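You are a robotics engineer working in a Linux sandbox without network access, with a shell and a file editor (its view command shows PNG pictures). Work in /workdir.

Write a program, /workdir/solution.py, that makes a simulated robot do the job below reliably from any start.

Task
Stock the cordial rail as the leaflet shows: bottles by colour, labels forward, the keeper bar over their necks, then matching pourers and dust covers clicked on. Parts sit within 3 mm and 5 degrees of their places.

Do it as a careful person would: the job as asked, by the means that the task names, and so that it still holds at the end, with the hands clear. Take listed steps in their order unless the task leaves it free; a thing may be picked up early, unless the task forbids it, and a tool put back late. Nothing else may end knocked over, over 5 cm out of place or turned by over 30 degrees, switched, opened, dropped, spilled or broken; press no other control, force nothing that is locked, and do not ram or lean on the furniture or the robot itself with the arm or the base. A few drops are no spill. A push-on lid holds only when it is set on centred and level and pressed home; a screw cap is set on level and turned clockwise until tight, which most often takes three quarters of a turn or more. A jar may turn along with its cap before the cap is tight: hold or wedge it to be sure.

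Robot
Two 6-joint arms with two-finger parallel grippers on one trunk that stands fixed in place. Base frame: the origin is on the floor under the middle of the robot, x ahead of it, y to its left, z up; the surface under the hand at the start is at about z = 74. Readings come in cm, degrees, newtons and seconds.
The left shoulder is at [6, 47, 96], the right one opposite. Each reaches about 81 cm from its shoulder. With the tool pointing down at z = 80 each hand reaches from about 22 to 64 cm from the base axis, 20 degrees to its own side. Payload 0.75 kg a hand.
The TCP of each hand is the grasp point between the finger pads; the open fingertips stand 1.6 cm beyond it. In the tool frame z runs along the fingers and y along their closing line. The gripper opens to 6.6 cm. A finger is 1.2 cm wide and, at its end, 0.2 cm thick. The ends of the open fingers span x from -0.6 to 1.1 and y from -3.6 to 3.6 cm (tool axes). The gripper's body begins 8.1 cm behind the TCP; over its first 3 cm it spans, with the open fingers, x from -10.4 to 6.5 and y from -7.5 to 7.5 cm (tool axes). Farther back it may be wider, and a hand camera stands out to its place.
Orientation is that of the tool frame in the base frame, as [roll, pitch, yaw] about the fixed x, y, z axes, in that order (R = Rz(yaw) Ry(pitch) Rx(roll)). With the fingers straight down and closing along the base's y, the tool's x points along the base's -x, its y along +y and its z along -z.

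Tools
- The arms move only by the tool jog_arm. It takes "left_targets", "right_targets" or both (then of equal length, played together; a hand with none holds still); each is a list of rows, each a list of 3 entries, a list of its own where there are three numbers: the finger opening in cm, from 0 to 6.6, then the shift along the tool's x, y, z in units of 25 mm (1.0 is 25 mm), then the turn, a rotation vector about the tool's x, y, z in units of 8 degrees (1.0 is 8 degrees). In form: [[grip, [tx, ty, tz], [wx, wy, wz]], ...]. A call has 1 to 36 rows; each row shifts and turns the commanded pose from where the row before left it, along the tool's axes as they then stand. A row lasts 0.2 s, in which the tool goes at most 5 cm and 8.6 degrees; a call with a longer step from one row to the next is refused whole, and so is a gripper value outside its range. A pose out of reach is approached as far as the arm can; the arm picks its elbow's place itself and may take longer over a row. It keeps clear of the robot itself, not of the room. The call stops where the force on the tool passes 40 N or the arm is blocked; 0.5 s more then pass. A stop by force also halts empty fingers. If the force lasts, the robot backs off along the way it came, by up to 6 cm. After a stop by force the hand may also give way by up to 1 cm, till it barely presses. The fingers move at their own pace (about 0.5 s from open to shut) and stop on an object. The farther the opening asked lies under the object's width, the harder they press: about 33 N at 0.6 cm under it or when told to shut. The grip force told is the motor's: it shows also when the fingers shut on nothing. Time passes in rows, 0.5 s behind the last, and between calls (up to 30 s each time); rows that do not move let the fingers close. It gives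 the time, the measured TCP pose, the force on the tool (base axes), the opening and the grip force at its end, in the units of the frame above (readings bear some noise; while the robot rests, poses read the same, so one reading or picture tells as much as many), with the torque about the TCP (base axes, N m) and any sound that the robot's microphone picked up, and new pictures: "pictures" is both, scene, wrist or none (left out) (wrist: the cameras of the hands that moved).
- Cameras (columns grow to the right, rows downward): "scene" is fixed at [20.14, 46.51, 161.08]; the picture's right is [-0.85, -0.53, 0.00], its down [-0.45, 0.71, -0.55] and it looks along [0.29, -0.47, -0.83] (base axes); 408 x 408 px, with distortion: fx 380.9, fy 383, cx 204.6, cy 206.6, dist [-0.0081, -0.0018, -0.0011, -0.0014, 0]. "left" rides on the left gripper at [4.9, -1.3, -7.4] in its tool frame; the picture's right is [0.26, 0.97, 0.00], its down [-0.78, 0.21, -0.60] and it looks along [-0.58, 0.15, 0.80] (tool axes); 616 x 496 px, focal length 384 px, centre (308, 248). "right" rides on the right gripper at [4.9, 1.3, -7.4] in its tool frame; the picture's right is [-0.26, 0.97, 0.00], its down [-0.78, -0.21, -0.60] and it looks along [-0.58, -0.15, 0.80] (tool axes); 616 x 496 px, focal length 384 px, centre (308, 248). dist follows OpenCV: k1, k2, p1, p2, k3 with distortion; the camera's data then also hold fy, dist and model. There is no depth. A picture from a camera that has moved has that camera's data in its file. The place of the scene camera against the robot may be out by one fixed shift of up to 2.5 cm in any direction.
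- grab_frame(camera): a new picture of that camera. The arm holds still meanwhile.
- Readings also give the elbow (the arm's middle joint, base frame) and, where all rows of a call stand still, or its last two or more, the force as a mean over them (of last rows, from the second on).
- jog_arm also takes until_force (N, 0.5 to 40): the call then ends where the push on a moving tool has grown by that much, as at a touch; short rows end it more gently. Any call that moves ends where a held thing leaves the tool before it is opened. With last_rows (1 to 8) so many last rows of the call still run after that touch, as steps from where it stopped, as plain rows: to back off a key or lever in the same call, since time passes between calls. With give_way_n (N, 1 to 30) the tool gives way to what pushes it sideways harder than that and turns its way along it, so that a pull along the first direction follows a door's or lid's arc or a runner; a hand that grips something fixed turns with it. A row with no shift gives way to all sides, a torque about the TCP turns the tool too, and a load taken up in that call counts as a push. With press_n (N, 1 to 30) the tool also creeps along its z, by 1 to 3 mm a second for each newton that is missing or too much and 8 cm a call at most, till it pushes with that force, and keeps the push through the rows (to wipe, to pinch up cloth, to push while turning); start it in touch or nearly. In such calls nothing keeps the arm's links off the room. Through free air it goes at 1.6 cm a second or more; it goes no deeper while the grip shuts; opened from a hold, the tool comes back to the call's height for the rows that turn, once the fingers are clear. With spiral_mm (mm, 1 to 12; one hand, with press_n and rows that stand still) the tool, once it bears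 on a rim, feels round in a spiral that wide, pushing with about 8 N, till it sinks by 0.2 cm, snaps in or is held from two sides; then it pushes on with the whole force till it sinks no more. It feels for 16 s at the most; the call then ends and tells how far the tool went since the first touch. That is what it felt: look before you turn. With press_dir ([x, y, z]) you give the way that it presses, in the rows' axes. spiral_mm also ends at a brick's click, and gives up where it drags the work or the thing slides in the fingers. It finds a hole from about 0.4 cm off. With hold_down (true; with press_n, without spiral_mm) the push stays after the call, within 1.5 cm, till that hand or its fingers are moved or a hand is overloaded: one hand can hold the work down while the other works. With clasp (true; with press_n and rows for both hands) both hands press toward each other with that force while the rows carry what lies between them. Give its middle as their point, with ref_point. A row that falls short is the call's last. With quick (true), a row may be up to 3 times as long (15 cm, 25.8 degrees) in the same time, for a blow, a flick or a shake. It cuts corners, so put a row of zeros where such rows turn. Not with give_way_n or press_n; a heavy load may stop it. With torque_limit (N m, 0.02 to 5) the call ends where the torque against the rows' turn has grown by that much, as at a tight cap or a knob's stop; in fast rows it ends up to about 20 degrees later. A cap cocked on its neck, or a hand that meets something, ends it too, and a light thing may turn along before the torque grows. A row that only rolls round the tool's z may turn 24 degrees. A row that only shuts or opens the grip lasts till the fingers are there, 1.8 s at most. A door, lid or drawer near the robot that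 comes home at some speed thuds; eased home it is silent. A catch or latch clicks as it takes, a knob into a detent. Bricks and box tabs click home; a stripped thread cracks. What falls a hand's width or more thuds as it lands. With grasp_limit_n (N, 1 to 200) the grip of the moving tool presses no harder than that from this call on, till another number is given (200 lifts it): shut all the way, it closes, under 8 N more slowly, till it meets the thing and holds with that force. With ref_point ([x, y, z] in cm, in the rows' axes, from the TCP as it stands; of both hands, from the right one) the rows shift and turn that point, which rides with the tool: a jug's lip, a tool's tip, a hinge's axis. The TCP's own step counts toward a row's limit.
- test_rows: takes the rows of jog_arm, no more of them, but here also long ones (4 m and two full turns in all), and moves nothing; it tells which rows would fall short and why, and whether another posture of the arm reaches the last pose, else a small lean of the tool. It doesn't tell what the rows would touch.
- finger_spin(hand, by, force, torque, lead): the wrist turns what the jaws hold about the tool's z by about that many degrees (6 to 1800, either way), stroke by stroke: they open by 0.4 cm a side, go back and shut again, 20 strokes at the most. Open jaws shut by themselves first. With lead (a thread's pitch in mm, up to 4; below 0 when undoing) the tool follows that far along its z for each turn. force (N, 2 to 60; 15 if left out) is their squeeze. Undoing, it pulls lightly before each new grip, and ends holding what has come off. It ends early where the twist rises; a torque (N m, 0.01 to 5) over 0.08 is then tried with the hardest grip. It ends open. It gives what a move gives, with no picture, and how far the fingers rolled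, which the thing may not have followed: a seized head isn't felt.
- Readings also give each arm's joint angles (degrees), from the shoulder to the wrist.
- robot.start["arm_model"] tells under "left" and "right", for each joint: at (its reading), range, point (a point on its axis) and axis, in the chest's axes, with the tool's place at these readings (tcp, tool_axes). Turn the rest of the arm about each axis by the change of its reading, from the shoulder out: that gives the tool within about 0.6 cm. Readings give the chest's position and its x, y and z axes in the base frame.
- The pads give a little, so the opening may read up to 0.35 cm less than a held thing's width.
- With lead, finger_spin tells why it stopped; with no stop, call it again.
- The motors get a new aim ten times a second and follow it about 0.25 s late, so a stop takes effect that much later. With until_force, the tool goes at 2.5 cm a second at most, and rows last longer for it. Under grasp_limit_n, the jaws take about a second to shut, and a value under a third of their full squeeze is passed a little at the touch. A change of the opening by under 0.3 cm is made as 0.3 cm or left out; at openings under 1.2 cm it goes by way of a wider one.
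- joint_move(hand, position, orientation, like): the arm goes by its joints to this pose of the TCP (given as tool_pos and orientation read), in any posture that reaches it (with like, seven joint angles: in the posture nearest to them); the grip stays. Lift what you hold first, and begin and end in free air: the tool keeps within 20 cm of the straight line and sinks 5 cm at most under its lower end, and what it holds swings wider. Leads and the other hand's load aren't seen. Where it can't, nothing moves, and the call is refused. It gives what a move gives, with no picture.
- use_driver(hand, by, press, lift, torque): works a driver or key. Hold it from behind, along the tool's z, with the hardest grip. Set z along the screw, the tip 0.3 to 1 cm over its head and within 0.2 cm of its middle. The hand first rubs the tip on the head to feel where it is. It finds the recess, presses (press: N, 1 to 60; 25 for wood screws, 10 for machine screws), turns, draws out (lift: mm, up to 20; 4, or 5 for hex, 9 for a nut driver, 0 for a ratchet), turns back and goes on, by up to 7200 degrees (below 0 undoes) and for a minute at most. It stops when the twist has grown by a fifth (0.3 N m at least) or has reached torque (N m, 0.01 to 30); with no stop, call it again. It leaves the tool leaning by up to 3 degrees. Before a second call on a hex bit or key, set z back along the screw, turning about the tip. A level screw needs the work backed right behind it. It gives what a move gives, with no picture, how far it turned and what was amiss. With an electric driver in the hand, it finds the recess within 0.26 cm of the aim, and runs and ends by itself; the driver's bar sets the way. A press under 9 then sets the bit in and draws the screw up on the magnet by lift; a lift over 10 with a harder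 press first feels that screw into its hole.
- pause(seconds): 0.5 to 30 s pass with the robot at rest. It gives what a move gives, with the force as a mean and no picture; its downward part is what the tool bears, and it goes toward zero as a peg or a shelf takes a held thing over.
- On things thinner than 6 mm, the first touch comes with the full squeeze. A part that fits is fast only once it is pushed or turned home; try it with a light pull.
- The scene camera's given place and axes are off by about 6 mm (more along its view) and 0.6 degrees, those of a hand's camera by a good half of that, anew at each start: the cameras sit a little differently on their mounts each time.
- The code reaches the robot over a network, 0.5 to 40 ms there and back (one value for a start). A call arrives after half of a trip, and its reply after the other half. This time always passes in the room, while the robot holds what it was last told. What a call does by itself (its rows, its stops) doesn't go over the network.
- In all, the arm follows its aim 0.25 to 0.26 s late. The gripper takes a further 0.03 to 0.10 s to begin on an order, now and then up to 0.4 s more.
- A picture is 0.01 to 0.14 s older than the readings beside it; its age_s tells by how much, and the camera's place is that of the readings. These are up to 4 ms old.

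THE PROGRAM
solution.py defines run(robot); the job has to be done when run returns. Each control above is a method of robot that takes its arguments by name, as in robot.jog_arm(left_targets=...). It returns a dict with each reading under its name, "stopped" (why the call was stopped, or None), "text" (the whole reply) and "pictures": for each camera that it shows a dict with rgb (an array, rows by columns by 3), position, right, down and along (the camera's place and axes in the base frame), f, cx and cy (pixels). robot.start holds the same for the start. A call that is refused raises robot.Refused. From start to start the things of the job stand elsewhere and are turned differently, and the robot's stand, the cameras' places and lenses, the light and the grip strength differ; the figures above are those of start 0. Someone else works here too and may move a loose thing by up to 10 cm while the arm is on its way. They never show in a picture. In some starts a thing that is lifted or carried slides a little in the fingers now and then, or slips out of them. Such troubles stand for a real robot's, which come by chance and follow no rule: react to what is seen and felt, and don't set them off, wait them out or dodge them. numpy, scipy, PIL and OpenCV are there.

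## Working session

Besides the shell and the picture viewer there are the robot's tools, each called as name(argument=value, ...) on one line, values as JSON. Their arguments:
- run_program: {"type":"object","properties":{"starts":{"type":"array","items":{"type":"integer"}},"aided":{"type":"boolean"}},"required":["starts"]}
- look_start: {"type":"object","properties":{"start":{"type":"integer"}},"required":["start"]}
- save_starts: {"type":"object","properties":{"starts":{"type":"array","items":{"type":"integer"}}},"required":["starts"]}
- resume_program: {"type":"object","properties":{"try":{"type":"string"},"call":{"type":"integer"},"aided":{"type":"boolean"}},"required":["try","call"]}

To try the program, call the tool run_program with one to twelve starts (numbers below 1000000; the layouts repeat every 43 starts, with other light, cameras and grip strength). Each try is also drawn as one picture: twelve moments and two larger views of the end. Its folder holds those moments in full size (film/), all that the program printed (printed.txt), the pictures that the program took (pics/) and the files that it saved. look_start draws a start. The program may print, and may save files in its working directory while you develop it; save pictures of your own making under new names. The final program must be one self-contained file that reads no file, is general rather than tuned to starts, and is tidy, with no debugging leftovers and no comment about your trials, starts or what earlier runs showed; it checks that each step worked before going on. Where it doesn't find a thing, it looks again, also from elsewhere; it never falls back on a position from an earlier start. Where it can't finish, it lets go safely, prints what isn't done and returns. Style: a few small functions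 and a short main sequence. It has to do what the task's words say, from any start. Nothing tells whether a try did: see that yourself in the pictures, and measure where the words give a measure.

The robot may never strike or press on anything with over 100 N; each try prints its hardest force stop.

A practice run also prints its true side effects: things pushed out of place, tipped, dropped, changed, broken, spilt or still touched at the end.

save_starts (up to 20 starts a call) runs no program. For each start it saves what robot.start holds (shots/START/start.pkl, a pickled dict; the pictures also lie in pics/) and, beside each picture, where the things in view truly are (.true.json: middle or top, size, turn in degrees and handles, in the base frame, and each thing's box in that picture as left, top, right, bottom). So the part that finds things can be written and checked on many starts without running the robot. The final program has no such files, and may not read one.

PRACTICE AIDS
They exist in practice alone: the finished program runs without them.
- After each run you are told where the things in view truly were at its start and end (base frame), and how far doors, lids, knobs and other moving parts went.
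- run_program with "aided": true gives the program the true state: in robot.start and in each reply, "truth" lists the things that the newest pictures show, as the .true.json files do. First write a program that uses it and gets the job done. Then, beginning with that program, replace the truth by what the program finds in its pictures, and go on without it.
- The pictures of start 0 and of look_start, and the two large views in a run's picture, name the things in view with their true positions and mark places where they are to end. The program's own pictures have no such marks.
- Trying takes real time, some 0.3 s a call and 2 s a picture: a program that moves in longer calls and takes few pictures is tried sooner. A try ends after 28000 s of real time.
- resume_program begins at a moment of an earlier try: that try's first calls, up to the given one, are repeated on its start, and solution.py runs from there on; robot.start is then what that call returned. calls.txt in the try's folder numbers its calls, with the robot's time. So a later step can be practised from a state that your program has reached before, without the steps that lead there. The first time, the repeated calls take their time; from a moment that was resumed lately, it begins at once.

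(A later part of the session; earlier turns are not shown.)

```bash
cd /workdir && cat sol/c_things.py sol/d_arm.py
```

```text
# ------------------------------------------------------------------- things

SOCKETS = dict(green=-9.3, red=-3.1, yellow=3.1, blue=9.3)
HUES = dict(green=[-.5, .7, -.2], red=[.7, -.7, 0], yellow=[0, .6, -.6], blue=[-.6, 0, .6])
CREAM = dict(green=[.4, 0, .6], red=[0, .5, .5], yellow=[0, 0, 1], blue=[.5, .5, 0])
POSTS = 13.7


def grasp_table(pose, width, cost, fitting):
    """Grasps: the tool's pose in a thing's frame, the width between the pads, a cost, and one more for fitting it so.

    Planning fills in the openings before and after the grasp, and the thing's pose in its seat, in its base's frame.
    """
    return np.rec.fromarrays([pose, width, cost, fitting, 0 * cost, 0 * cost, 0 * pose], dtype=[
        ('pose', float, (4, 4)), ('width', float), ('cost', float), ('fitting', float),
        ('opening', float), ('release', float), ('seat', float, (4, 4))])


class Thing:
    """Something made of convex pieces. Its pose, None till it is found, follows its carrier: a hand or its base.

    It belongs at the pose seat in the frame of base, and goes down into it by DEPTH.
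    """
    level, spread, reach = True, [.2, .2, 3, .5, .5, .05], 22

    def __init__(self, name, pieces, base=None, seat=None):
        self.name, self.local, self.carrier = name, None, None
        self.base, self.seat = base, seat
        self.shape, self.points = [hull(piece) for piece in pieces], np.vstack(pieces)

    @property
    def pose(self):
        return self.carrier.pose @ self.local if self.carrier else self.local

    def put(self, pose, carrier=None):
        self.local, self.carrier = inv(carrier.pose) @ pose if carrier else pose, carrier

    def rides_on(self, thing):
        return self.carrier is thing or isinstance(self.carrier, Thing) and self.carrier.rides_on(thing)

    def solids(self):
        pose = self.pose
        return [] if pose is None else [solid.at(pose) for solid in self.shape]

    def is_seen(self, fit):
        return fit.count > 50 and fit.share > .72

    def lookalikes(self, pose):
        """Poses that are easily taken for each other."""
        return [pose]


def slab_edges(eye, x, y, low, high, weights):
    """The silhouette of a block with half sizes x and y, seen from above."""
    rows = []
    for s in (-1, 1):
        a, b = (low if s * eye[1] > y else high), (low if s * eye[0] > x else high)
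        rows += [line([-x, s * y, a], [x, s * y, a], [0, s, 0], weights, int(4 * x)),
                 line([s * x, -y, b], [s * x, y, b], [s, 0, 0], weights, int(4 * y))]
    return rows


class Rail(Thing):
    """Its front, with the coloured tags, is on its -y side."""
    outline = grid(np.linspace(-15, 15, 9), [-3.4, 3.4], [3])

    def __init__(self):
        posts = [rings([(.65, z) for z in np.arange(3, 13, 1.4)] + [(.4, 14.25)], x, n=6) for x in (-POSTS, POSTS)]
        super().__init__('rail', [grid([-14.9, 14.9], [-3.6, 3.6], [0, 3])] + posts)

    def edges(self, eye):
        rows = []
        for x in SOCKETS.values():
            for z, other in ((3, .9), (.9, 3)):
                rim = circle([x, 0, z], 2.5, 1, -DARK, 40)
                behind = rim[:, :3] + (eye - rim[:, :3]) * (other - z) / (eye[2] - z)
                rows.append(rim[norm(behind[:, :2] - [x, 0], axis=1) < 2.25])
        E = np.vstack(slab_edges(eye, 14.8, 3.4, 3, 3, DARK))
        return np.vstack(rows + [E[((eye - E[:, :3]) * E[:, 6:9]).sum(1) < -1]])

    def fittings(self, eye):
        """The outlines of its posts and, if they face the eye, of its tags."""
        rows = [moved(shift(x), turned([(.6, 3), (.6, 12.8)], eye - [x, 0, 0], ANY, 1, .6)) for x in (-POSTS, POSTS)]
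        for colour, x in SOCKETS.items() if -eye[1] - 3.4 > .25 * norm(eye) else []:
            rows += [line([x + 2.75 * s, -3.42, 1.3], [x + 2.75 * s, -3.42, 2.6], [s, 0, 0], HUES[colour], 5) for s in (-1, 1)]
            rows += [line([x - 2.5, -3.42, z], [x + 2.5, -3.42, z], [0, 0, z - 2], HUES[colour], 6) for z in (1.12, 2.78)]
        return np.vstack(rows)

    def guesses(self, views, board):
        def template(x, y):
            block = (abs(x) < 14.8) & (abs(y) < 3.4)
            sockets = np.hypot(abs(abs(x) - 6.2) - 3.1, y) < 2.5
            return 2. * (block & ~sockets) - (~block & (abs(x) < 17) & (abs(y) < 6))
        greys = [view.ground(view.image.max(2), 3) for view in views]
        dark = np.nansum([np.clip((.6 - grey / np.nanpercentile(grey, 70)) * 5, -1, 1) for grey in greys], 0)
        M = best_place(dark, template, range(0, 180, 3))
        return [M if self.pose is None or M[:3, 0] @ self.pose[:3, 0] > 0 else M @ turn(2, 180)]

    def front_votes(self, view):
        """Positive where the view shows the tags on the front or none on the back, negative the other way round."""
        votes = 0
        for sense, M in ((1, self.pose), (-1, self.pose @ turn(2, 180))):
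            eye = (inv(M) @ view.camera)[:3, 3]
            for colour, x in SOCKETS.items():
                tag = apply(M, grid(x + np.linspace(-2, 2, 9), [-3.45], [1.2, 1.7, 2.2]))
                if -eye[1] - 3.4 > .25 * norm(eye) and view.sees(tag).all():
                    votes += sense * (2 if view.has(colour, tag).mean() > .2 else -1)
        return votes


class Board(Thing):
    """The board for the pourers (in a strip), the covers (on pegs) and the bar (on its +y side)."""
    HOLDERS, BAR = (-9, -3, 3, 9), shift(0, 6.5, 2)
    outline = grid(np.linspace(-18, 18, 7), [-10, -3, 3, 9], [1])

    def __init__(self):
        pegs = [rings([(.3, .8), (.3, 1.4), (.3, 2)], x, -6.2, n=6) for x in self.HOLDERS]
        rests = [grid([x - .5, x + .5], [4.1, 8.9], [.8, 2.3]) for x in (-6.2, 6.2)]
        super().__init__('board', [grid([-15, 15], [-9, 9], [0, .8]), grid([-12, 12], [-1.6, 1.6], [.8, 2.8])] + pegs + rests)

    def edges(self, eye):
        """The plate's outline; till it is known which way round it lies, with that of the bar."""
        E = np.vstack(slab_edges(eye, 15, 9, 0, .8, WARM))
        bar = Bar.edges(eye - self.BAR[:3, 3]) + np.r_[self.BAR[:3, 3], np.zeros(6), -WARM]
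        return np.vstack([E[E[:, 1] < 4], bar[:len(bar) * (self.pose is None)]])

    def guesses(self, views, board):
        def template(x, y):
            plate = (abs(x) < 15) & (abs(y) < 9)
            return 2. * (plate & (y < 4.6)) - (~plate & (abs(x) < 18) & (abs(y) < 12))
        wood = np.nansum([2 * view.ground(view.shades['wood'], .8) - 1 for view in views], 0)
        middles = (0, 180) if self.pose is None else [untwist(self.pose)[2]]
        poses = [best_place(wood, template, middle + np.arange(-90, 90, 4)) for middle in middles]
        return [M @ shift(y=y) for M in poses for y in (-1.4, -.7, 0, .7, 1.4)]

    def height_at(self, x, y):
        """The height of what a loose part lies on at these places."""
        if self.pose is None:
            return TABLE + 0 * x
        P = apply(inv(self.pose), np.c_[x, y, 0 * x])
        return TABLE + .8 * ((abs(P[:, 0]) < 15) & (abs(P[:, 1]) < 9))


class Bar(Thing):
    level, DEPTH, WEIGHT, CLICKS = True, 2.1, 1., False
    HOLES = [(x, 1.25) for x in SOCKETS.values()] + [(-POSTS, .48), (POSTS, .48)]

    def __init__(self, rail):
        super().__init__('keeper bar', [grid(np.linspace(-14.7, 14.7, 21), [-1.9, 0, 1.9], [0, .5])], rail, shift(z=12.8))

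    @staticmethod
    def edges(eye):
        z = .5 * (eye[2] > 0)
        E = np.vstack([circle([x, 0, z], r, -1, ANY, int(28 * r)) for x, r in Bar.HOLES])
        near = ((eye - E[:, :3]) * E[:, 6:9]).sum(1) < 0
        sides = np.vstack(slab_edges(eye, 14.7, 1.9, z, z, ANY))
        return np.vstack([E[near], sides[((eye - sides[:, :3]) * sides[:, 6:9]).sum(1) < 0]])

    def guesses(self, views, board):
        return [board.pose @ board.BAR]

    def twins(self, n):
        return turn(2, 180 * rng.integers(2, size=n))

    def grasps(self, n):
        """Across its edges from above, or by its faces from the side."""
        x, lean, flat = rng.uniform(-8, 8, n), rng.uniform(-70, 70, n), rng.random(n) < .4
        edges = shift(x, 0, .25) @ turn(1, 180 - lean) @ self.twins(n) @ shift(-.3, 0, -.6)
        x = np.where(flat, 6.2 * rng.integers(-1, 2, n), x)
        faces = self.twins(n) @ shift(x, -.7, .25) @ turn(2, lean * .8) @ turn(0, -90) @ self.twins(n) @ shift(-.3)
        cost = (x / 6) ** 2 + (lean / 50) ** 2 + 1.5 * flat
        return grasp_table(np.where(flat[:, None, None], faces, edges), np.where(flat, .5, 3.8), cost, cost)


class Turned(Thing):
    """A coloured thing that is round about its z axis, which starts at its foot.

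    RESTS lists the ways it may rest: its tilt and the height of its coloured middle.
    HOLDER is the y and z of its foot in the board's holders.
    """
    spread, reach = [8, 8, .1, .5, .5, .5], 7

    def __init__(self, name, colour, profiles, painted, base, seat):
        super().__init__(f'{colour} {name}', [rings(profile) for profile in profiles], base, seat)
        self.colour, self.painted = colour, np.array(painted, float)

    def is_seen(self, fit):
        return fit.count > 25 and fit.share > .55

    def twins(self, n):
        """Random turns that leave it looking the same."""
        return turn(2, rng.uniform(0, 360, n))

    @staticmethod
    def across(height, lean, depth):
        """Tool poses all round it that close across its axis; at lean 0 the fingers come from its top."""
        n = len(height)
        return (shift(z=height) @ turn(2, rng.uniform(0, 360, n)) @ turn(1, 180 - lean) @
                turn(2, 180 * rng.integers(2, size=n)) @ shift(-.3, 0, -depth))

    def paint(self):
        """The shades that show on it, each with points inside of it."""
        return [(self.colour, self.painted)]

    def guesses(self, views, board):
        """Of many ways to rest where the pictures have its colour, some that fill that colour best."""
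        poses = np.concatenate([self.resting(view, board, 12000 // len(views)) for view in views])
        score = np.zeros(len(poses))
        for shade, points in self.paint():
            points = apply(poses, points)
            for view in views:
                seen = view.sees(points.reshape(-1, 3)).reshape(points.shape[:2])
                score += (seen * (view.has(shade, points) - .6 * (shade == self.colour))).sum(1)
        ends, chosen = apply(poses, self.points[[0, -1]] * UP), []
        while len(chosen) < 10 and len(poses) and score.max() > 0:
            best = score.argmax()
            chosen.append(poses[best])
            score[norm(ends - ends[best], axis=2).max(1) < 1.3] = 0
        return chosen + [board.pose @ shift(x, *self.HOLDER) for x in board.HOLDERS if self.HOLDER and board.pose is not None]

    def resting(self, view, board, n):
        """Random poses, standing or lying, whose coloured middle shows near that colour in a view."""
        pixels = np.argwhere(view.shades[self.colour])[:, ::-1]
        n = min(n, 10 * len(pixels))
        rays = np.c_[(pixels[rng.integers(max(len(pixels), 1), size=n)] - CENTRE) / FOCAL, np.ones(n)] @ view.camera[:3, :3].T
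        tilt, height = np.array(self.RESTS)[rng.integers(len(self.RESTS), size=n)].T
        eye, z = view.camera[:3, 3], TABLE + height
        for _ in range(2):
            x, y, _ = (eye + rays * ((z - eye[2]) / rays[:, 2])[:, None]).T
            z = board.height_at(x, y) + height
        poses = shift(x, y, z) @ turn(2, rng.uniform(0, 360, n)) @ turn(1, tilt) @ shift(z=-self.painted[:, 2].mean())
        return poses[(rays[:, 2] < 0) & (x > 20) & (x < 75) & (y > -44) & (y < 70)]


class Bottle(Turned):
    """Its label is on its -y side."""
    level, DEPTH, WEIGHT, CLICKS = True, 2.1, 3., False
    spread, reach, RESTS, HOLDER = [.3, .3, 10, .5, .5, .1], 16, [(0, 9.7)], None

    def __init__(self, colour, rail):
        body, neck = [(2.4, 0), (2.4, 3), (2.4, 6), (2.4, 9.4), (2, 10.6), (1, 11.8)], [(1, 11.8), (1, 14)]
        liquid = rings([(0.1, 9.4), (1.2, 9.4), (1.9, 9.4), (1.9, 7.5)])
        super().__init__('bottle', colour, [body, neck], liquid, rail, shift(SOCKETS[colour], 0, .9))

    def edges(self, eye):
        lip = [turned([(1, 13.77), (.9, 14)], eye, DARK), circle([0, 0, 14], .75, -1, DARK, 30)]
        body = turned([(2.4, .6), (2.4, 9.2)], eye, ANY, pitch=.3)
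        return np.vstack(lip * bool(eye[2] - 14 > .55 * norm(eye[:2])) + [body[abs(body[:, 5]) > .5], self.label(eye)])

    def lookalikes(self, pose):
        return pose @ turn(2, np.arange(0, 360, 15))

    def twins(self, n):
        return shift(np.zeros(n))

    def grasps(self, n):
        lean = rng.uniform(0, 85, n)
        cost = (lean / 45) ** 2
        return grasp_table(self.across(np.full(n, 13.05), lean, np.interp(lean, [0, 60], [.55, .3])), np.full(n, 2.), cost, cost)

    def label(self, eye):
        weights = CREAM[self.colour]
        rows = [circle([0, 0, z], 2.41, 1, weights, 72) for z in (3.3, 7.1)]
        rows[0][:, 6:9], rows[1][:, 6:9] = -UP, UP
        for s in (-1, 1):
            foot = 2.41 * np.array([s * .888, -.46, 0])
            rows.append(line(foot + 3.4 * UP, foot + 7 * UP, [s * .46, .888, 0], weights, 20))
        E = np.vstack(rows)
        facing = (E[:, :2] * (eye[:2] - E[:, :2])).sum(1) / 2.41 > .35 * norm(eye[:2] - E[:, :2], axis=1)
        return E[facing & (E[:, 1] < -1.1) & (norm(eye[:2]) > .25 * abs(eye[2] - 5) + 2.4)]


class Pourer(Turned):
    level, DEPTH, WEIGHT, CLICKS = False, 1.7, .1, True
    PLUG, COLLAR, SPOUT = [(.52, 0), (.68, .3), (.68, 1.7)], [(1.36, 1.7), (1.36, 2.78), (1.25, 2.9)], [(.34, 2.9), (.23, 6.3)]
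    RESTS, HOLDER = [(64, 1.47), (80, 1.45), (92, 1.37), (92, 1.37), (108, 1.45), (120, 1.6)], (0, 1.1)

    def __init__(self, bottle):
        painted = rings([(1.1, 1.95), (1.1, 2.65)], n=7)
        super().__init__('pourer', bottle.colour, [self.PLUG, self.COLLAR, self.SPOUT], painted, bottle, shift(z=12.3))

    def grasps(self, n):
        """By the collar; to lift it, also by the plug or the spout."""
        piece, lean, depth = rng.choice(3, n, p=[.25, .5, .25]), rng.uniform(0, 150, n), rng.uniform(.3, 1.1, n)
        height = np.choose(piece, [rng.uniform(.4, .9, n), rng.uniform(2.2, 2.4, n), rng.uniform(4, 5.6, n)])
        width = np.choose(piece, [1.36, 2.72, .68 - .065 * (height - 2.9)])
        cost = np.choose(piece, [.5, 0, .7]) + (depth - .3) ** 2
        return grasp_table(self.across(height, lean, depth), width, cost, np.where(piece == 1, (lean / 70) ** 2, np.inf))

    def paint(self):
        return [(self.colour, self.painted), ('dark', rings([(.3, .3), (.4, .8)], n=3))]

    def edges(self, eye):
        plug, collar, spout = turned(self.PLUG, eye, DARK, 16), turned(self.COLLAR, eye, HUES[self.colour]), turned(self.SPOUT, eye, ANY, 8, .3)
        ends = np.vstack([plug[plug[:, 2] < 1.69], spout[spout[:, 2] > 2.91]])
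        return np.vstack([collar[~self.shape[0].hides(collar[:, :3], eye)], ends[~self.shape[1].hides(ends[:, :3], eye)]])


class Cover(Turned):
    level, DEPTH, WEIGHT, CLICKS = False, 3.4, 0., True
< truncated lines 302-317 >
...s(np.radians(lean))), 0)
        cost = .2 * (height - 2) ** 2 + (depth - .3) ** 2
        return grasp_table(self.across(height, lean, depth), 1.56 - .09 * lowest, cost, (lean / 70) ** 2)

# --------------------------------------------------------------------- arms

GIVE = np.array([.55, .22, .2, 1.3, .6, 1.5])    # each joint's yield in degrees per N m
RUN_UP = np.array([.7, 1.6, 1.6, .7, .7, 1.])    # enough to take each joint back through its friction
FOREARM, FOREARM_POINTS = post(5, -FORE, 3), rings([(4.5, z) for z in (3, -4, -11, -18, -25)], n=6)
ELBOW_POINTS = grid([-10, 4], [-4, 4], [-4, 4])
ERROR_SPREAD = np.r_[1.2, .6, .7, 3, 1.5, 3.5, [.2] * 3, [.4] * 3, [.25] * 3, [.35] * 3]


class Arm:
    """One arm. Poses are true ones: the readings corrected by self.errors, which are the
    joints' offsets, a twist of the arm's base and a twist of its camera."""

    def __init__(self, robot, name):
        self.robot, self.name, self.side = robot, name, 1 if name == 'right' else -1
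        s = self.side
        along, right = np.array([-.577, -.153 * s, .802]), np.array([-.256 * s, .967, 0])
        self.drawn_mount = shift(4.857, 1.288 * s, -7.375)
        self.drawn_mount[:3, :3] = Rotation.from_matrix(np.c_[right, np.cross(along, right), along]).as_matrix()
        self.set_errors(np.zeros(18))
        self.opening, self.load = 6.6, None
        self.read(robot.start)
        self.rest(np.zeros(6))

    def set_errors(self, errors):
        self.errors = errors
        self.base = shift(*shoulder(self.side)) @ twist(errors[6:12]) @ shift(*-shoulder(self.side))
        self.mount = twist(errors[12:]) @ self.drawn_mount

    def pose_at(self, q):
        return self.base @ forward(self.side, q + self.errors[:6])

    def joints_for(self, M):
        return inverse(self.side, inv(self.base) @ M) - self.errors[:6]

    @property
    def pose(self):
        return self.pose_at(self.q)

    def read(self, reply):
        M = shift(*reply[self.name + '_tool_pos'])
        M[:3, :3] = Rotation.from_euler('xyz', reply[self.name + '_orientation'], degrees=True).as_matrix()
        self.q, self.width = inverse(self.side, M), reply[self.name + '_width']
        self.force = np.array(reply.get(self.name + '_mean force', reply[self.name + '_force']))
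        self.reply = reply

    def yielding(self, q, point):
        """How far the joints give for each newton that pushes up at a point that rides on the tool."""
        return GIVE * np.degrees(jacobian(lambda q: self.pose_at(q)[2:3] @ np.r_[point, 1], q)[1][0]) / 100

    def lag(self, q):
        """How far the joints' aims must lie beyond q for gravity, and how much farther for friction."""
        r = norm((links(self.side, q)[1][:3, 3] - shoulder(self.side))[:2])
        load = self.load.WEIGHT * self.yielding(q, self.load.local[:3, 3]) if self.load else 0
        return np.array([0, -.025 * r, -.48, 0, -.15, 0]) + load, np.array([.2, .012 * r, .35, .1, .12, .22])

    def send(self, aims, **options):
        """Runs the rows that lead through these joint aims."""
        rows = []
        for M in forward(self.side, np.array(aims)):
            v = untwist(inv(self.aim) @ M)
            n = int(max(norm(v[:3]) / 8.4, norm(v[3:]) / 4.8)) + 1
            for pose in [blend(self.aim, M, (i + 1) / n) for i in range(n)]:
                v, self.aim = untwist(inv(self.aim) @ pose), pose
                rows.append([float(self.opening), list(v[3:] / 2.5), list(v[:3] / 8)])
        for i in range(0, len(rows), 36):
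            self.read(self.robot.jog_arm(**{self.name + '_targets': rows[i:i + 36]}, **options))
            stop = self.reply['stopped'] or next((key for key in self.reply if 'out of reach' in key), None)
            if stop:
                self.rest(np.zeros(6))
                raise Failed(f'the {self.name} arm stopped: {stop}')

    def rest(self, play):
        """Takes the arm to be at its goal, with its joints leaning against their friction in the directions play."""
        sag, self.band = self.lag(self.q)
        self.goal, self.play, self.trim = self.pose, play, np.zeros(6)
        self.aim = forward(self.side, self.q + sag + play * self.band)

    def follow(self, path):
        """Goes through the joint angles of path, a row for each."""
        aims, play = [], self.play
        for a, b in zip([self.q] + list(path), path):
            play = np.where(abs(b - a) > .01, np.sign(b - a), play)
            sag, band = self.lag(b)
            aims.append(b + sag + play * band)
        self.send(aims + aims[-1:])
        self.rest(play)

    def reach(self, poses):
        q = self.joints_for(poses)
        if np.isnan(q).any():
            raise Failed(f'out of the {self.name} arm\'s reach')
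        return q

    def aim_for(self, q):
        return q + self.lag(q)[0] + self.trim + self.play * self.band

    def line_up(self, M, way, point=(0, 0, 0), tolerance=.06, tries=6):
        """Comes to the pose M along a way, anew till a point that rides on the tool lies on its line.

        This learns the joints' sag and friction, and leaves them leaning as they will when the tool goes on.
        """
        q, before = self.reach(np.array([M, shift(*-.8 * way) @ M]))
        self.goal, self.play = M, np.where(q > before, 1, -1)
        run = q - before + self.play * RUN_UP
        for attempt in range(tries):
            aim = self.aim_for(q)
            self.send([aim - run] * 2)
            back = aim - run - self.q
            self.send(aim - np.outer([.5, .2, 0], run))
            band = (self.band + np.clip((aim - self.q - back) * self.play / 2, .05, 1.1)) / 2
            self.trim, self.band = self.trim + self.play * (self.band - band), band
            error = ((M - self.pose) @ np.r_[point, 1])[:3]
            if norm(error - .7 * (error @ way) * way) < tolerance * (1 + attempt / 4):
                return
            self.trim += (q - self.q) * (1 if attempt < 2 else .6)

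    def slide(self, M, step=.7, steer=0.):
        """Goes straight on to a pose, by about step in each row; steer of its miss is made up for from then on."""
        v = untwist(inv(self.goal) @ M)
        n = int(max(norm(v[3:]), norm(v[:3]) / 3) / step) + 1
        path = self.reach(np.array([blend(self.goal, M, i / n) for i in range(n + 1)]))
        aims, self.goal = [], M
        for a, b in zip(path, path[1:]):
            self.play = np.where(abs(b - a) > .03 * abs(b - a).max(), np.sign(b - a), self.play)
            aims.append(self.aim_for(b))
        self.send(aims)
        self.trim += steer * np.clip(path[-1] - self.q, -.5, .5)

    def relax(self):
        """Stops pushing."""
        self.goal, self.play = self.pose, np.zeros(6)
        self.send([self.aim_for(self.q)])

    def sink(self, depth):
        """Goes on straight down by depth, or till it bears on something; gives how far it went."""
        top, free = self.goal[2, 3], self.force[2]
        while self.force[2] - free < 4.5 and top - self.goal[2, 3] < depth:
            self.slide(shift(z=-.2 if top - self.goal[2, 3] < 1 else -.3) @ self.goal)
        return top - self.pose[2, 3]

    def push(self, force, point):
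        """Pushes straight down with a point that rides on the tool, from where the arm now is."""
        self.send([self.aim_for(self.q) - force * self.yielding(self.q, point)] * 2)

    def grip(self, opening):
        self.opening = opening
        self.send([inverse(self.side, self.aim)] * 3)

    def solids(self):
        wrist = self.base @ links(self.side, self.q + self.errors[:6])[1]
        return [solid.at(self.pose) for solid in hand_solids(self.width)] + [FOREARM.at(wrist)]

    def reaches(self, q):
        return ((q > LOW) & (q < HIGH)).all(-1)

    def room(self, q, solids, opening=None, load=None, least=2.5):
        """The clearance of the arm, if under least, at each set of joint angles, with points of a load in the tool's frame."""
        if opening is None:
            opening, load = max(self.opening, self.width), self.load and apply(self.load.local, self.load.points)
        elbow, wrist, tool = (self.base @ M for M in links(self.side, q + self.errors[:6]))
        for M, points in ((elbow, ELBOW_POINTS), (wrist, FOREARM_POINTS), (tool, load)):
            least = least if points is None else clearance(M, points, solids, least)
        return hand_room(tool, opening, solids, least)

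    def paced(self, corners, pace=1.):
        """Joint angles, one for each row, along straight pieces in joint space, with a soft start and end."""
        fine = np.vstack([corners[:1]] + [np.linspace(a, b, 2 + 60 // len(corners))[1:] for a, b in zip(corners, corners[1:])])
        M = forward(self.side, fine)
        steps = untwist(inv(M[:-1]) @ M[1:])
        cost = np.max([norm(steps[:, :3], axis=1) / 7.5, norm(steps[:, 3:], axis=1) / 4,
                       abs(np.diff(fine, axis=0)).max(1) / 10], 0) / pace
        along = np.r_[0, np.cumsum(cost)]
        n = int(along[-1] + 2.5)
        speed = np.minimum(np.minimum(np.arange(n) + .7, n - np.arange(n) - .3), 2)
        marks = along[-1] * np.cumsum(speed) / speed.sum()
        return np.array([np.interp(marks, along, column) for column in fine.T]).T

    def ways(self, start, end, level, n=700):
        """Random ways between two sets of joint angles, the short ones first; level ones only turn the tool about the vertical."""
        hats = np.array([np.interp(np.arange(31), [0, 5, 15, 25, 30], row) for row in np.eye(5)]).T
        t, size = (hats @ [0, .03, .5, .97, 1])[:, None], np.linspace(0, 1, n)[:, None, None]
        stray, rise = hats[:, 1:4] @ rng.normal(size=(n, 3, 6)) * size, hats[:, 1:4] @ rng.random((n, 3, 1)) * size ** .5
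        if level:
            A, B = self.pose_at(start), self.pose_at(end)
            swing = untwist(B @ inv(A))[2]
            swing = swing - 360 * np.sign(swing) * rng.integers(2, size=(n, 1))
            x, y, z = np.moveaxis(A[:3, 3] + t * (B - A)[:3, 3] + stray[..., :3] * [8, 8, 2] + 20 * rise * UP, -1, 0)
            exact = self.joints_for(shift(x, y, z) @ turn(2, swing * t.T + 25 * stray[..., 3]) @ shift(*-A[:3, 3]) @ A)
            q = exact + t * (end - exact[:, -1:])
            q = q[(abs(q - exact).max((1, 2)) < 20) & (abs(np.diff(q, axis=1)).max((1, 2)) < 30)]
        else:
            q = start + t * (end - start) + stray * [20, 15, 20, 40, 30, 40] - rise * [0, 35, 0, 0, 0, 0]
        slack = np.maximum(np.maximum(LOW - [start, end], [start, end] - HIGH).max(0), 0) + 1
        q = q[((q > LOW - slack) & (q < HIGH + slack)).all((1, 2))]
        return q[np.argsort(norm(np.diff(q, axis=1) * [2, 2, 2, 1, 1, 1], axis=2).sum(1))]

    def free_way(self, start, end, solids, level=False, margin=1.5, **held):
        """The rows of a short way that keeps clear of the solids, by less than margin only near its ends; or None."""
        ends, tips = self.room(np.array([start, end]), solids, **held) - .2, self.pose_at(np.array([start, end]))[:, :3, 3]

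        def clear(q):
            apart = norm(self.pose_at(q)[:, None, :3, 3] - tips, axis=2)
            return self.room(q, solids, **held) >= np.minimum(margin, (ends + .1 * margin * apart).min(1))
        ways = self.ways(start, end, level)
        for batch in np.split(ways, [1, 10, 50, 150, 350]):
            for corners in batch[clear(batch.reshape(-1, 6)).reshape(-1, 31).all(1)][:8] if len(batch) else []:
                path = self.paced(corners)
                if clear(np.vstack([path, (path[1:] + path[:-1]) / 2])).all():
                    return path

    def travel(self, q, solids):
        for margin in (2, 1.5, 1.2, .8) if np.isfinite(q).all() else []:
            path = self.free_way(self.q, q, solids, bool(self.load and self.load.level), margin)
            if path is not None:
                return self.follow(path)
        raise Failed(f'the {self.name} arm has no free way')


# -------------------------------------------------------------- calibration

class Survey:
    """Learns the arms' errors from sightings of landmarks that stand level."""

    def __init__(self, arms):
        self.arms, self.sightings, self.places = arms, [], []

    def note(self, view, fit, place):
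        """place numbers the landmark's pose in self.places."""
        spread = inv(fit.information + np.eye(6) * 1e-2) + np.diag([.05] * 3 + [.02] * 3) ** 2
        self.sightings.append((view.arm, view.q, inv(fit.pose) @ view.camera, np.linalg.cholesky(inv(spread)).T, place))

    def shifted(self, x):
        return [M @ shift(v[0], v[1]) @ turn(2, v[2]) for M, v in zip(self.places, x[36:].reshape(-1, 3))]

    def misses(self, x):
        """The weighted miss of each sighting if the errors and the shifts of the places are x."""
        out, places = np.zeros((len(self.sightings), 6)), np.array(self.shifted(x))
        for arm, errors in zip(self.arms, x[:36].reshape(2, 18)):
            arm.set_errors(errors)
            mine = [i for i, s in enumerate(self.sightings) if s[0] is arm]
            if mine:
                _, q, seen, weight, place = map(np.array, zip(*[self.sightings[i] for i in mine]))
                out[mine] = (weight @ untwist(seen @ inv(arm.pose_at(q) @ arm.mount) @ places[place])[..., None])[..., 0]
        return out

    def solve(self):
        """Updates the arms' errors and the places; gives the squared miss of each sighting."""
        x = np.r_[self.arms[0].errors, self.arms[1].errors, np.zeros(3 * len(self.places))]
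        prior = np.r_[ERROR_SPREAD, ERROR_SPREAD, np.full(3 * len(self.places), 100.)] ** -2
        for i in range(4):
            r, J = jacobian(lambda x: self.misses(x).ravel(), x)
            w = np.repeat(1 / (1 + (r.reshape(-1, 6) ** 2).sum(1) / 25), 6) if i else np.ones(len(r))
            x = x - np.linalg.solve(J.T @ (J * w[:, None]) + np.diag(prior), J.T @ (w * r) + prior * x)
        misses = self.misses(x)
        self.places = self.shifted(x)
        return (misses ** 2).sum(1)


def look_poses(arm, target, distances, slant, n=6000):
    """Random joint angles at which the hand's camera has a point in the open part of its picture."""
    heading, tilt, roll = rng.uniform(-180, 180, n), slant * np.sqrt(rng.random(n)), rng.uniform(-180, 180, n)
    cameras = shift(*target) @ turn(2, heading) @ turn(1, 180 - tilt) @ turn(2, roll) @ shift(z=-rng.uniform(*distances, n))
    q = arm.joints_for(cameras @ turn(0, -14) @ inv(arm.mount))
    return q[arm.reaches(q)]


def varied(candidates, start, n):
    """n of the joint angles that differ most from each other, in an order that is short to go from start."""
    scale, chosen = np.array([10, 10, 15, 50, 25, 80]), list(candidates[:1])
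    while 0 < len(chosen) < n:
        chosen.append(candidates[norm((candidates[:, None] - chosen) / scale, axis=2).min(1).argmax()])
    order = [start]
    while chosen:
        order.append(chosen.pop(int(np.argmin([abs(q - order[-1]).max() for q in chosen]))))
    return order[1:]
```

```bash
cd /workdir && tail -n 22 sol/c_things.py; cat sol/e_bench.py sol/f_plan.py
```

```text
class Cover(Turned):
    level, DEPTH, WEIGHT, CLICKS = False, 3.4, 0., True
    PROFILE = [(.78, 0), (.62, 3.5), (.44, 4.15)]
    RESTS, HOLDER = [(0, 2.3), (93, .68), (93, .68), (93, .68), (93, .68), (80, 1.1), (105, 1.1)], (-6.2, .8)

    def __init__(self, pourer):
        painted = rings([(.45, z) for z in (.4, 1.4, 2.4, 3.4)] + [(.15, 3.9)], n=4)
        super().__init__('dust cover', pourer.colour, [self.PROFILE], painted, pourer, shift(z=2.9))

    def edges(self, eye):
        return turned(self.PROFILE, eye, HUES[self.colour], 20)

    def lookalikes(self, pose):
        return [pose, pose @ shift(z=4.15) @ turn(1, 180)]

    def grasps(self, n):
        height, lean, depth = rng.uniform(.6, 3.4, n), rng.uniform(0, 150, n), rng.uniform(.3, 1.2, n)
        lowest = np.maximum(height - .6 - (1.66 - depth) * abs(np.cos(np.radians(lean))), 0)
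        cost = .2 * (height - 2) ** 2 + (depth - .3) ** 2
        return grasp_table(self.across(height, lean, depth), 1.56 - .09 * lowest, cost, (lean / 70) ** 2)


# ------------------------------------------------------------------ finding

LIMITS = [box([10, 130], [-130, 100], [60, TABLE]),    # table
          box([76, 130], [-130, 100], [60, 105]),      # leaflets
          box([10, 130], [-130, -42], [60, 82]),       # other work on the right
          box([-60, 130], [62.5, 100], [0, 200]),      # wall on the left
          box([-30, 15], [-70, 70], [0, 86])]          # the robot's stand
UNEXPLORED = box([10, 130], [-70, 70], [60, 91])
RAIL_REGION = grid(range(32, 70, 4), range(-14, 32, 4), [77])
BOARD_REGION = grid(range(28, 70, 4), range(-32, 0, 4), [75])
BOTTLE_REGION = grid(range(34, 60, 4), range(24, 58, 4), [83])


class Bench:
    """The arms, the things, and the ways to find these."""

    def __init__(self, robot):
        self.robot = robot
        self.arms = self.left, self.right = Arm(robot, 'left'), Arm(robot, 'right')
        self.rail, self.board = Rail(), Board()
        self.bar, self.bottles = Bar(self.rail), [Bottle(colour, self.rail) for colour in SOCKETS]
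        self.pourers = [Pourer(bottle) for bottle in self.bottles]
        self.covers = [Cover(pourer) for pourer in self.pourers]
        self.things = [self.rail, self.board, self.bar] + self.bottles + self.pourers + self.covers
        self.limits, self.survey, self.marks = LIMITS + [UNEXPLORED], Survey(self.arms), {}

    def other(self, arm):
        return self.arms[arm is self.left]

    def solids(self, *but):
        return [solid for thing in self.things if thing not in but for solid in thing.solids()]

    def obstacles(self, arm):
        return self.limits + self.solids(arm.load) + self.other(arm).solids()

    def go(self, arm, q):
        arm.travel(q, self.obstacles(arm))

    def park(self, arm):
        self.go(arm, arm.joints_for(tool_pose([36, -42 * arm.side, 108], 0, 10)))

    def look(self, arm, q=None):
        if q is not None:
            self.go(arm, q)
        return View(arm, self.robot.grab_frame(camera=arm.name)['pictures'][arm.name]['rgb'], self.other(arm).solids())

    def viewpoints(self, arm, points, distances, slant=45, side=None, blockers=()):
        """Free joint angles from which the hand's camera sees the points, those that see most of them first.

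        With side, a level direction, the camera stands well to that side of them.
        """
        q = look_poses(arm, points.mean(0), distances, slant)
        if side is not None:
            rays = (arm.pose_at(q) @ arm.mount)[:, :3, 3] - points.mean(0)
            q = q[rays @ side > .4 * norm(rays, axis=1)]
        q = q[:500]
        q = q[arm.room(q, self.obstacles(arm), least=4.) > 3]
        fingers, others = hand_solids(arm.width)[:2], self.other(arm).solids() + list(blockers)
        share = np.array([visible(tool @ arm.mount, points, [f.at(tool) for f in fingers] + others).mean()
                          for tool in arm.pose_at(q)])
        order = np.argsort(-share, kind='stable')
        return q[order[share[order] > .7 * share.max(initial=0)]]

    def stations(self, arm, thing):
        """Two places from which the hand's camera sees a thing and its seat from different sides, the nearer one first."""
        size, own = np.ptp(thing.points, axis=0).max(), thing.points[np.linspace(0, len(thing.points) - 1, 20).astype(int)]
        points = np.vstack([apply(thing.pose, own), apply(thing.base.pose @ thing.seat, rings([(5, 2.3), (8, 2.3)]))])
        q = self.viewpoints(arm, points, (14 + size / 2, 26 + size / 2), 68, blockers=self.solids(thing, thing.base))
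        if len(q) < 2:
            raise Failed(f'the {arm.name} camera has no free sight')
        rays = (arm.pose_at(q) @ arm.mount)[:, :3, 3] - points.mean(0)
        rays *= (np.linspace(1, .8, len(q)) / norm(rays, axis=1) ** 1.7)[:, None]
        ways = abs(q - arm.q).max(1)[:, None] + 2 * abs(q[:, None] - q).max(2)
        worth = abs(np.cross(rays[:, None], rays)[..., 2]) / (600 + ways)
        return q[list(np.unravel_index(worth.argmax(), worth.shape))]

    def fit_rail(self, view, pose, spread, reach):
        """Fits the rail to a view, together with all that sits in it."""
        stock = [(inv(self.rail.pose) @ thing.pose, thing) for thing in self.things if thing.rides_on(self.rail)]

        def edges(eye):
            return np.vstack([self.rail.edges(eye), self.rail.fittings(eye)] +
                             [moved(M, thing.edges(apply(inv(M), eye[None])[0])) for M, thing in stock])
        blockers = [solid.at(pose @ inv(self.rail.pose)) for _, thing in stock for solid in thing.solids()]
        return Fit([view], edges, pose, spread, reach, blockers + self.solids(self.rail, *[thing for _, thing in stock]))

    def watch(self, arm, stations):
        """Views from the stations, each set right by the rail in it."""
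        views = [self.look(arm, q) for q in stations]
        for view in views:
            fit = self.fit_rail(view, self.rail.pose, [.5, .5, 1, .4, .4, .3], 16)
            if fit.count < 50 or fit.share < .5:
                raise Failed('the rail is not where it was')
            view.fix = self.rail.pose @ inv(fit.pose)
        return views

    def best_fit(self, thing, views, guesses, spread, reach):
        """The best of the fits that start from the guesses, or None if none shows the thing."""
        blockers = self.solids(thing)
        fits = [Fit(views, thing.edges, M, spread, reach, blockers) for M in guesses]
        return max(filter(thing.is_seen, fits), key=lambda fit: fit.count * fit.share, default=None)

    def spot(self, thing, views):
        """Finds a loose thing anywhere in the views; tells whether it did."""
        fit = self.best_fit(thing, views, thing.guesses(views, self.board), thing.spread, thing.reach)
        if fit:
            thing.put((self.best_fit(thing, views, thing.lookalikes(fit.pose), thing.spread, 7) or fit).pose)
        return fit is not None

    def sight(self, view, mark):
        """Adds what a view shows of a landmark to the survey; gives the miss, or None if it does not show."""
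        survey = self.survey
        known = [] if mark.pose is None else [mark.pose]
        settled = sum(s[0] is view.arm for s in survey.sightings) >= 5
        fit = settled and self.best_fit(mark, [view], known, [1, 1, 1, .5, .5, .5], 11)
        fit = fit or self.best_fit(mark, [view], known + mark.guesses([view], self.board), [3, 3, 3, 1.5, 1.5, 1.5], 22)
        if not fit:
            return None
        if mark in self.marks:
            survey.note(view, fit, self.marks[mark])
            if survey.solve()[-1] > 80 and settled:
                del self.marks[mark], survey.sightings[-1]
        if mark not in self.marks:
            self.marks[mark] = len(survey.places)
            survey.places.append(shift(*fit.pose[:2, 3], TABLE) @ turn(2, untwist(fit.pose)[2]))
            survey.note(view, fit, self.marks[mark])
        miss = survey.solve()[-1]
        for thing, place in self.marks.items():
            thing.put(survey.places[place])
        return miss

    def calibrate(self, arm, mark, region):
        """Looks at a landmark from many sides, till the sightings agree on the arm's errors; gives the views."""
        for _ in range(6):
            self.sight(self.look(arm, self.viewpoints(arm, region, (34, 46), 25)[0]), mark)
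            if mark.pose is None:
                continue
            views = []
            for q in varied(self.viewpoints(arm, apply(mark.pose, mark.outline), (24, 38), 50), arm.q, 9):
                views.append(self.look(arm, q))
                self.sight(views[-1], mark)
            misses = self.survey.solve()[[s[0] is arm for s in self.survey.sightings]]
            if (misses < 40).sum() >= 7 and np.median(misses) < 15:
                return views
            self.survey.sightings = [s for s in self.survey.sightings if s[0] is not arm]
            arm.set_errors(np.zeros(18))
            mark.put(None)
            del self.marks[mark]
        raise Failed(f'the {mark.name} was not found')

    def find_front(self, arm):
        """Turns the rail's pose round if its tags are on the other side."""
        rail, votes = self.rail, 0
        for sense in (1, -1) * 3:
            points = apply(rail.pose, grid(np.linspace(-11, 11, 8), [3.5 * sense], [1.7]))
            for q in self.viewpoints(arm, points, (22, 36), 60, sense * rail.pose[:3, 1])[:1]:
                votes += rail.front_votes(self.look(arm, q))
            if abs(votes) >= 3:
                rail.put(rail.pose @ turn(2, 180 * (votes < 0)))
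                return
        raise Failed('the front of the rail was not found')

    def tour(self, arm, points, distances, n, slant=45, side=None):
        """Views of the points from n different places."""
        return [self.look(arm, q) for q in varied(self.viewpoints(arm, points, distances, slant, side), arm.q, n)]

    def explore(self):
        """Learns the arms' errors and where the things are."""
        left, right = self.arms
        self.park(right)
        self.calibrate(left, self.rail, RAIL_REGION)
        self.park(left)
        views = self.calibrate(right, self.board, BOARD_REGION)
        for view in self.tour(right, apply(self.rail.pose, self.rail.outline), (24, 40), 2, 60):
            self.sight(view, self.rail)
        for thing in [self.bar] + self.pourers + self.covers:
            self.spot(thing, views)
        self.park(right)
        self.find_front(left)
        views = self.tour(left, BOTTLE_REGION, (28, 38), 3)
        for bottle in self.bottles:
            self.spot(bottle, views)
        self.limits = LIMITS

    def refit(self, thing, views, spread, reach=11, frame=None):
        """Corrects a thing's pose by the views; tells whether they show it there."""
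        fit = Fit(views, thing.edges, thing.pose, spread, reach, self.solids(thing), frame)
        if thing.is_seen(fit):
            thing.put(fit.pose, thing.carrier)
        return thing.is_seen(fit)


# ----------------------------------------------------------------- planning

BACK, LIFT, HOVER = 5., 3.5, 1.5    # the tool's stand-off from a grasp; a part's height over where it lay and where it goes in
MEETING = np.array([[32, -12, 99], [50, 12, 110]])
Route = namedtuple('Route', 'cost arm grasp take meeting')    # take and meeting are None where one hand does it all


def strain(arm, q):
    """A cost that grows toward the joints' limits and is infinite beyond them."""
    margin = np.minimum(q - LOW, HIGH - q)
    return np.where(arm.reaches(q), np.exp(-np.nan_to_num(margin).clip(0) / [5, 3, 5, 5, 8, 5]).sum(-1) * 3, np.inf)


def lever(arm, q):
    """The turn of the forearm's soft joint for each newton that pushes the tool up."""
    _, wrist, tool = links(arm.side, np.nan_to_num(q))
    return abs((np.cross(tool[:, :3, 3] - wrist[:, :3, 3], UP) * wrist[:, :3, 2]).sum(1)) / 100 * GIVE[3]


def tightness(room):
    return np.where(room > -.1, 2.5 * np.exp(-np.maximum(room, -.1) / .25), np.inf)


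def cheapest(grasps, n):
    return grasps[np.argsort(grasps.cost)[:min(n, np.isfinite(grasps.cost).sum())]]


class Planner:
    """Finds how to bring a thing to its seat: in one hand, or from one hand to the other."""

    def __init__(self, bench, thing):
        self.bench, self.thing = bench, thing
        self.solids = bench.limits + bench.solids(thing)
        self.grasps = thing.grasps(20000)
        for back in (0, .7, 1.5, 2.5):
            g = self.grasps
            self.grasps = g[hand_room(g.pose @ shift(z=-back), g.width + .1, thing.shape, 0) > -.03]
        self.fits = {arm: self.places(arm, self.grasps) for arm in bench.arms}

    def visit(self, arm, grasps, frame, rise, field):
        """Adds the cost of coming to the thing along the fingers, and of moving it straight up by rise."""
        def stops(g):
            tools = (frame if field == 'opening' else frame @ g.seat) @ g.pose
            return arm.joints_for(np.array([tools, tools @ shift(z=-BACK / 3), tools @ shift(z=-BACK),
                                            shift(z=rise / 3) @ tools, shift(z=rise) @ tools, shift(z=rise + 9) @ tools]))
        g, q = grasps.copy(), stops(grasps)
        g.cost += strain(arm, q[:5]).max(0) + .4 * np.minimum(strain(arm, q[5]), 3)
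        g.cost[~(abs(q[:5] - q[0]).max((0, 2)) < 35)] = np.inf
        if field == 'release':
            g.cost += g.fitting + lever(arm, q[0]) * (6 if self.thing.CLICKS else 2)
        g = cheapest(g, len(g))
        g = g[(len(g) * np.linspace(0, 1, min(len(g), 1500), endpoint=False) ** (1 + (len(g) > 1500))).astype(int)]
        q, price, shut = stops(g), np.full(len(g), np.inf), 1.
        for i in (0, 2, 3, 4):
            shut = arm.room(q[i], self.solids, g.width, least=shut)
        for gap, narrow in ((.8, 0), (.5, .3), (.25, 1.2)):
            wide, room = np.maximum(g.width + 2 * gap, 1.3), np.where(price > narrow + tightness(shut), shut, -np.inf)
            for i in (0, 1, 2):
                room = hand_room(arm.pose_at(q[i]), wide, self.solids, room)
            here = narrow + tightness(room)
            g[field], price = np.where(here < price, wide, g[field]), np.minimum(here, price)
        g.cost += price
        return cheapest(g, len(g))

    def picks(self, arm, grasps, pose):
        return self.visit(arm, grasps, pose, LIFT, 'opening')

    def places(self, arm, grasps):
        grasps = grasps.copy()
        grasps.seat = self.thing.seat @ self.thing.twins(len(grasps))
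        return self.visit(arm, grasps, self.thing.base.pose, self.thing.DEPTH + HOVER, 'release')

    def fitting(self, arm, n):
        """n grasps with which an arm can seat the thing, mostly cheap ones, from all of its like sides."""
        fits = self.fits[arm]
        g = fits[(len(fits) * rng.random(n * (len(fits) > 0)) ** 2).astype(int)]
        twins = self.thing.twins(len(g))
        g.pose, g.seat = twins @ g.pose, g.seat @ inv(twins)
        return g

    def carries(self, arm, g, start, end):
        """Whether the arm has a free way between two poses of the thing."""
        return arm.free_way(*arm.joints_for(np.array([start, end]) @ g.pose), self.solids, self.thing.level, 1.3,
                            opening=g.width, load=apply(inv(g.pose), self.thing.points)) is not None

    def above(self, g):
        return shift(z=self.thing.DEPTH + HOVER) @ self.thing.base.pose @ g.seat

    def direct(self, arm, grasps, start):
        """The best route in one hand with one of the grasps, or None."""
        for g in grasps[np.unique((len(grasps) * np.linspace(0, .9, 14) ** 3).astype(int))] if len(grasps) else []:
            if self.carries(arm, g, start, self.above(g)):
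                return Route(g.cost, arm, g, None, None)

    def pairs(self, gives, taker):
        """Pairs of grasps that hold the thing at once with room between the hands, the best first."""
        pairs = []
        for give in gives[(len(gives) * np.linspace(0, .9, 24) ** 2).astype(int)] if len(gives) else []:
            g, room = self.fitting(taker, 500), 1.
            give.release, g.opening = max(give.width + 1.2, 1.3), g.width + 1.2
            hand = [solid.at(give.pose @ shift(z=-back)) for width, back in ((give.width, 0), (give.release, 0), (give.release, 3))
                    for solid in hand_solids(width)]
            for width, back in ((g.width, 0), (g.opening, 0), (g.opening, 1.5), (g.opening, 4)):
                room = hand_room(g.pose @ shift(z=-back), width, hand, room)
            g.cost += give.cost + 2 * tightness(room - .15)
            pairs += [(give, take) for take in cheapest(g, 2)]
        return sorted(pairs, key=lambda pair: pair[1].cost)

    def meeting(self, giver, give, taker, take, start):
        """A pose of the thing at which both arms can hold it, or None."""
        n = 3000
        poses = shift(*rng.uniform(*MEETING, (n, 3)).T) @ turn(2, rng.uniform(0, 360, n))
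        if not self.thing.level:
            poses = poses @ turn(1, np.degrees(np.arccos(rng.uniform(-1, 1, n)))) @ turn(2, rng.uniform(0, 360, n))
        holds = [(arm, g, arm.joints_for(poses @ g.pose), arm.joints_for(poses @ g.pose @ shift(z=-BACK - 2)))
                 for arm, g in ((giver, give), (taker, take))]
        cost = sum(strain(arm, q) + strain(arm, back) + np.where(abs(q - back).max(1) < 35, 0, np.inf) for arm, _, q, back in holds)
        cost += np.nan_to_num(abs(holds[0][2] - giver.joints_for(start @ give.pose)).max(1) +
                              abs(holds[1][2] - taker.joints_for(self.above(take) @ take.pose)).max(1)) / 300
        for i in np.argsort(cost)[:min(8, np.isfinite(cost).sum())]:
            wrists = [links(arm.side, q[i])[1][:3, 3] for arm, _, q, _ in holds]
            if (wrists[0][1] - wrists[1][1]) * giver.side < -14 \
                    and all(arm.room(np.array([q[i], back[i]]), self.solids, 3.).min() > 2 for arm, _, q, back in holds) \
                    and self.carries(giver, give, start, poses[i]) and self.carries(taker, take, poses[i], self.above(take)):
                return poses[i]

    def passed(self, giver, gives, start):
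        """The best route by way of the other hand, or None."""
        taker = self.bench.other(giver)
        for give, take in self.pairs(gives, taker)[:20]:
            meeting = self.meeting(giver, give, taker, take, start)
            if meeting is not None:
                return Route(take.cost + 2, giver, give, take, meeting)

    def route(self):
        """The cheapest route from where the thing rests or is held, or None."""
        thing, arms = self.thing, self.bench.arms
        if thing.carrier in arms:
            arm, start = thing.carrier, thing.pose
            held = grasp_table(inv(thing.local)[None], np.array([arm.hold.width]), np.zeros(1), np.array([arm.hold.fitting]))
            routes, gives = [self.direct(arm, self.places(arm, held.repeat(500)), start)], {arm: lambda: held}
        else:
            start = shift(z=LIFT) @ thing.pose
            routes = [self.direct(arm, self.picks(arm, self.fitting(arm, 9000), thing.pose), start) for arm in arms]
            gives = {arm: lambda arm=arm: self.picks(arm, self.grasps, thing.pose) for arm in arms}
        for arm in gives:
            if not isinstance(thing, Bottle) and not any(route and route.cost < 4 for route in routes):
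                routes.append(self.passed(arm, gives[arm](), start))
        return min(filter(None, routes), key=lambda route: route.cost, default=None)
```

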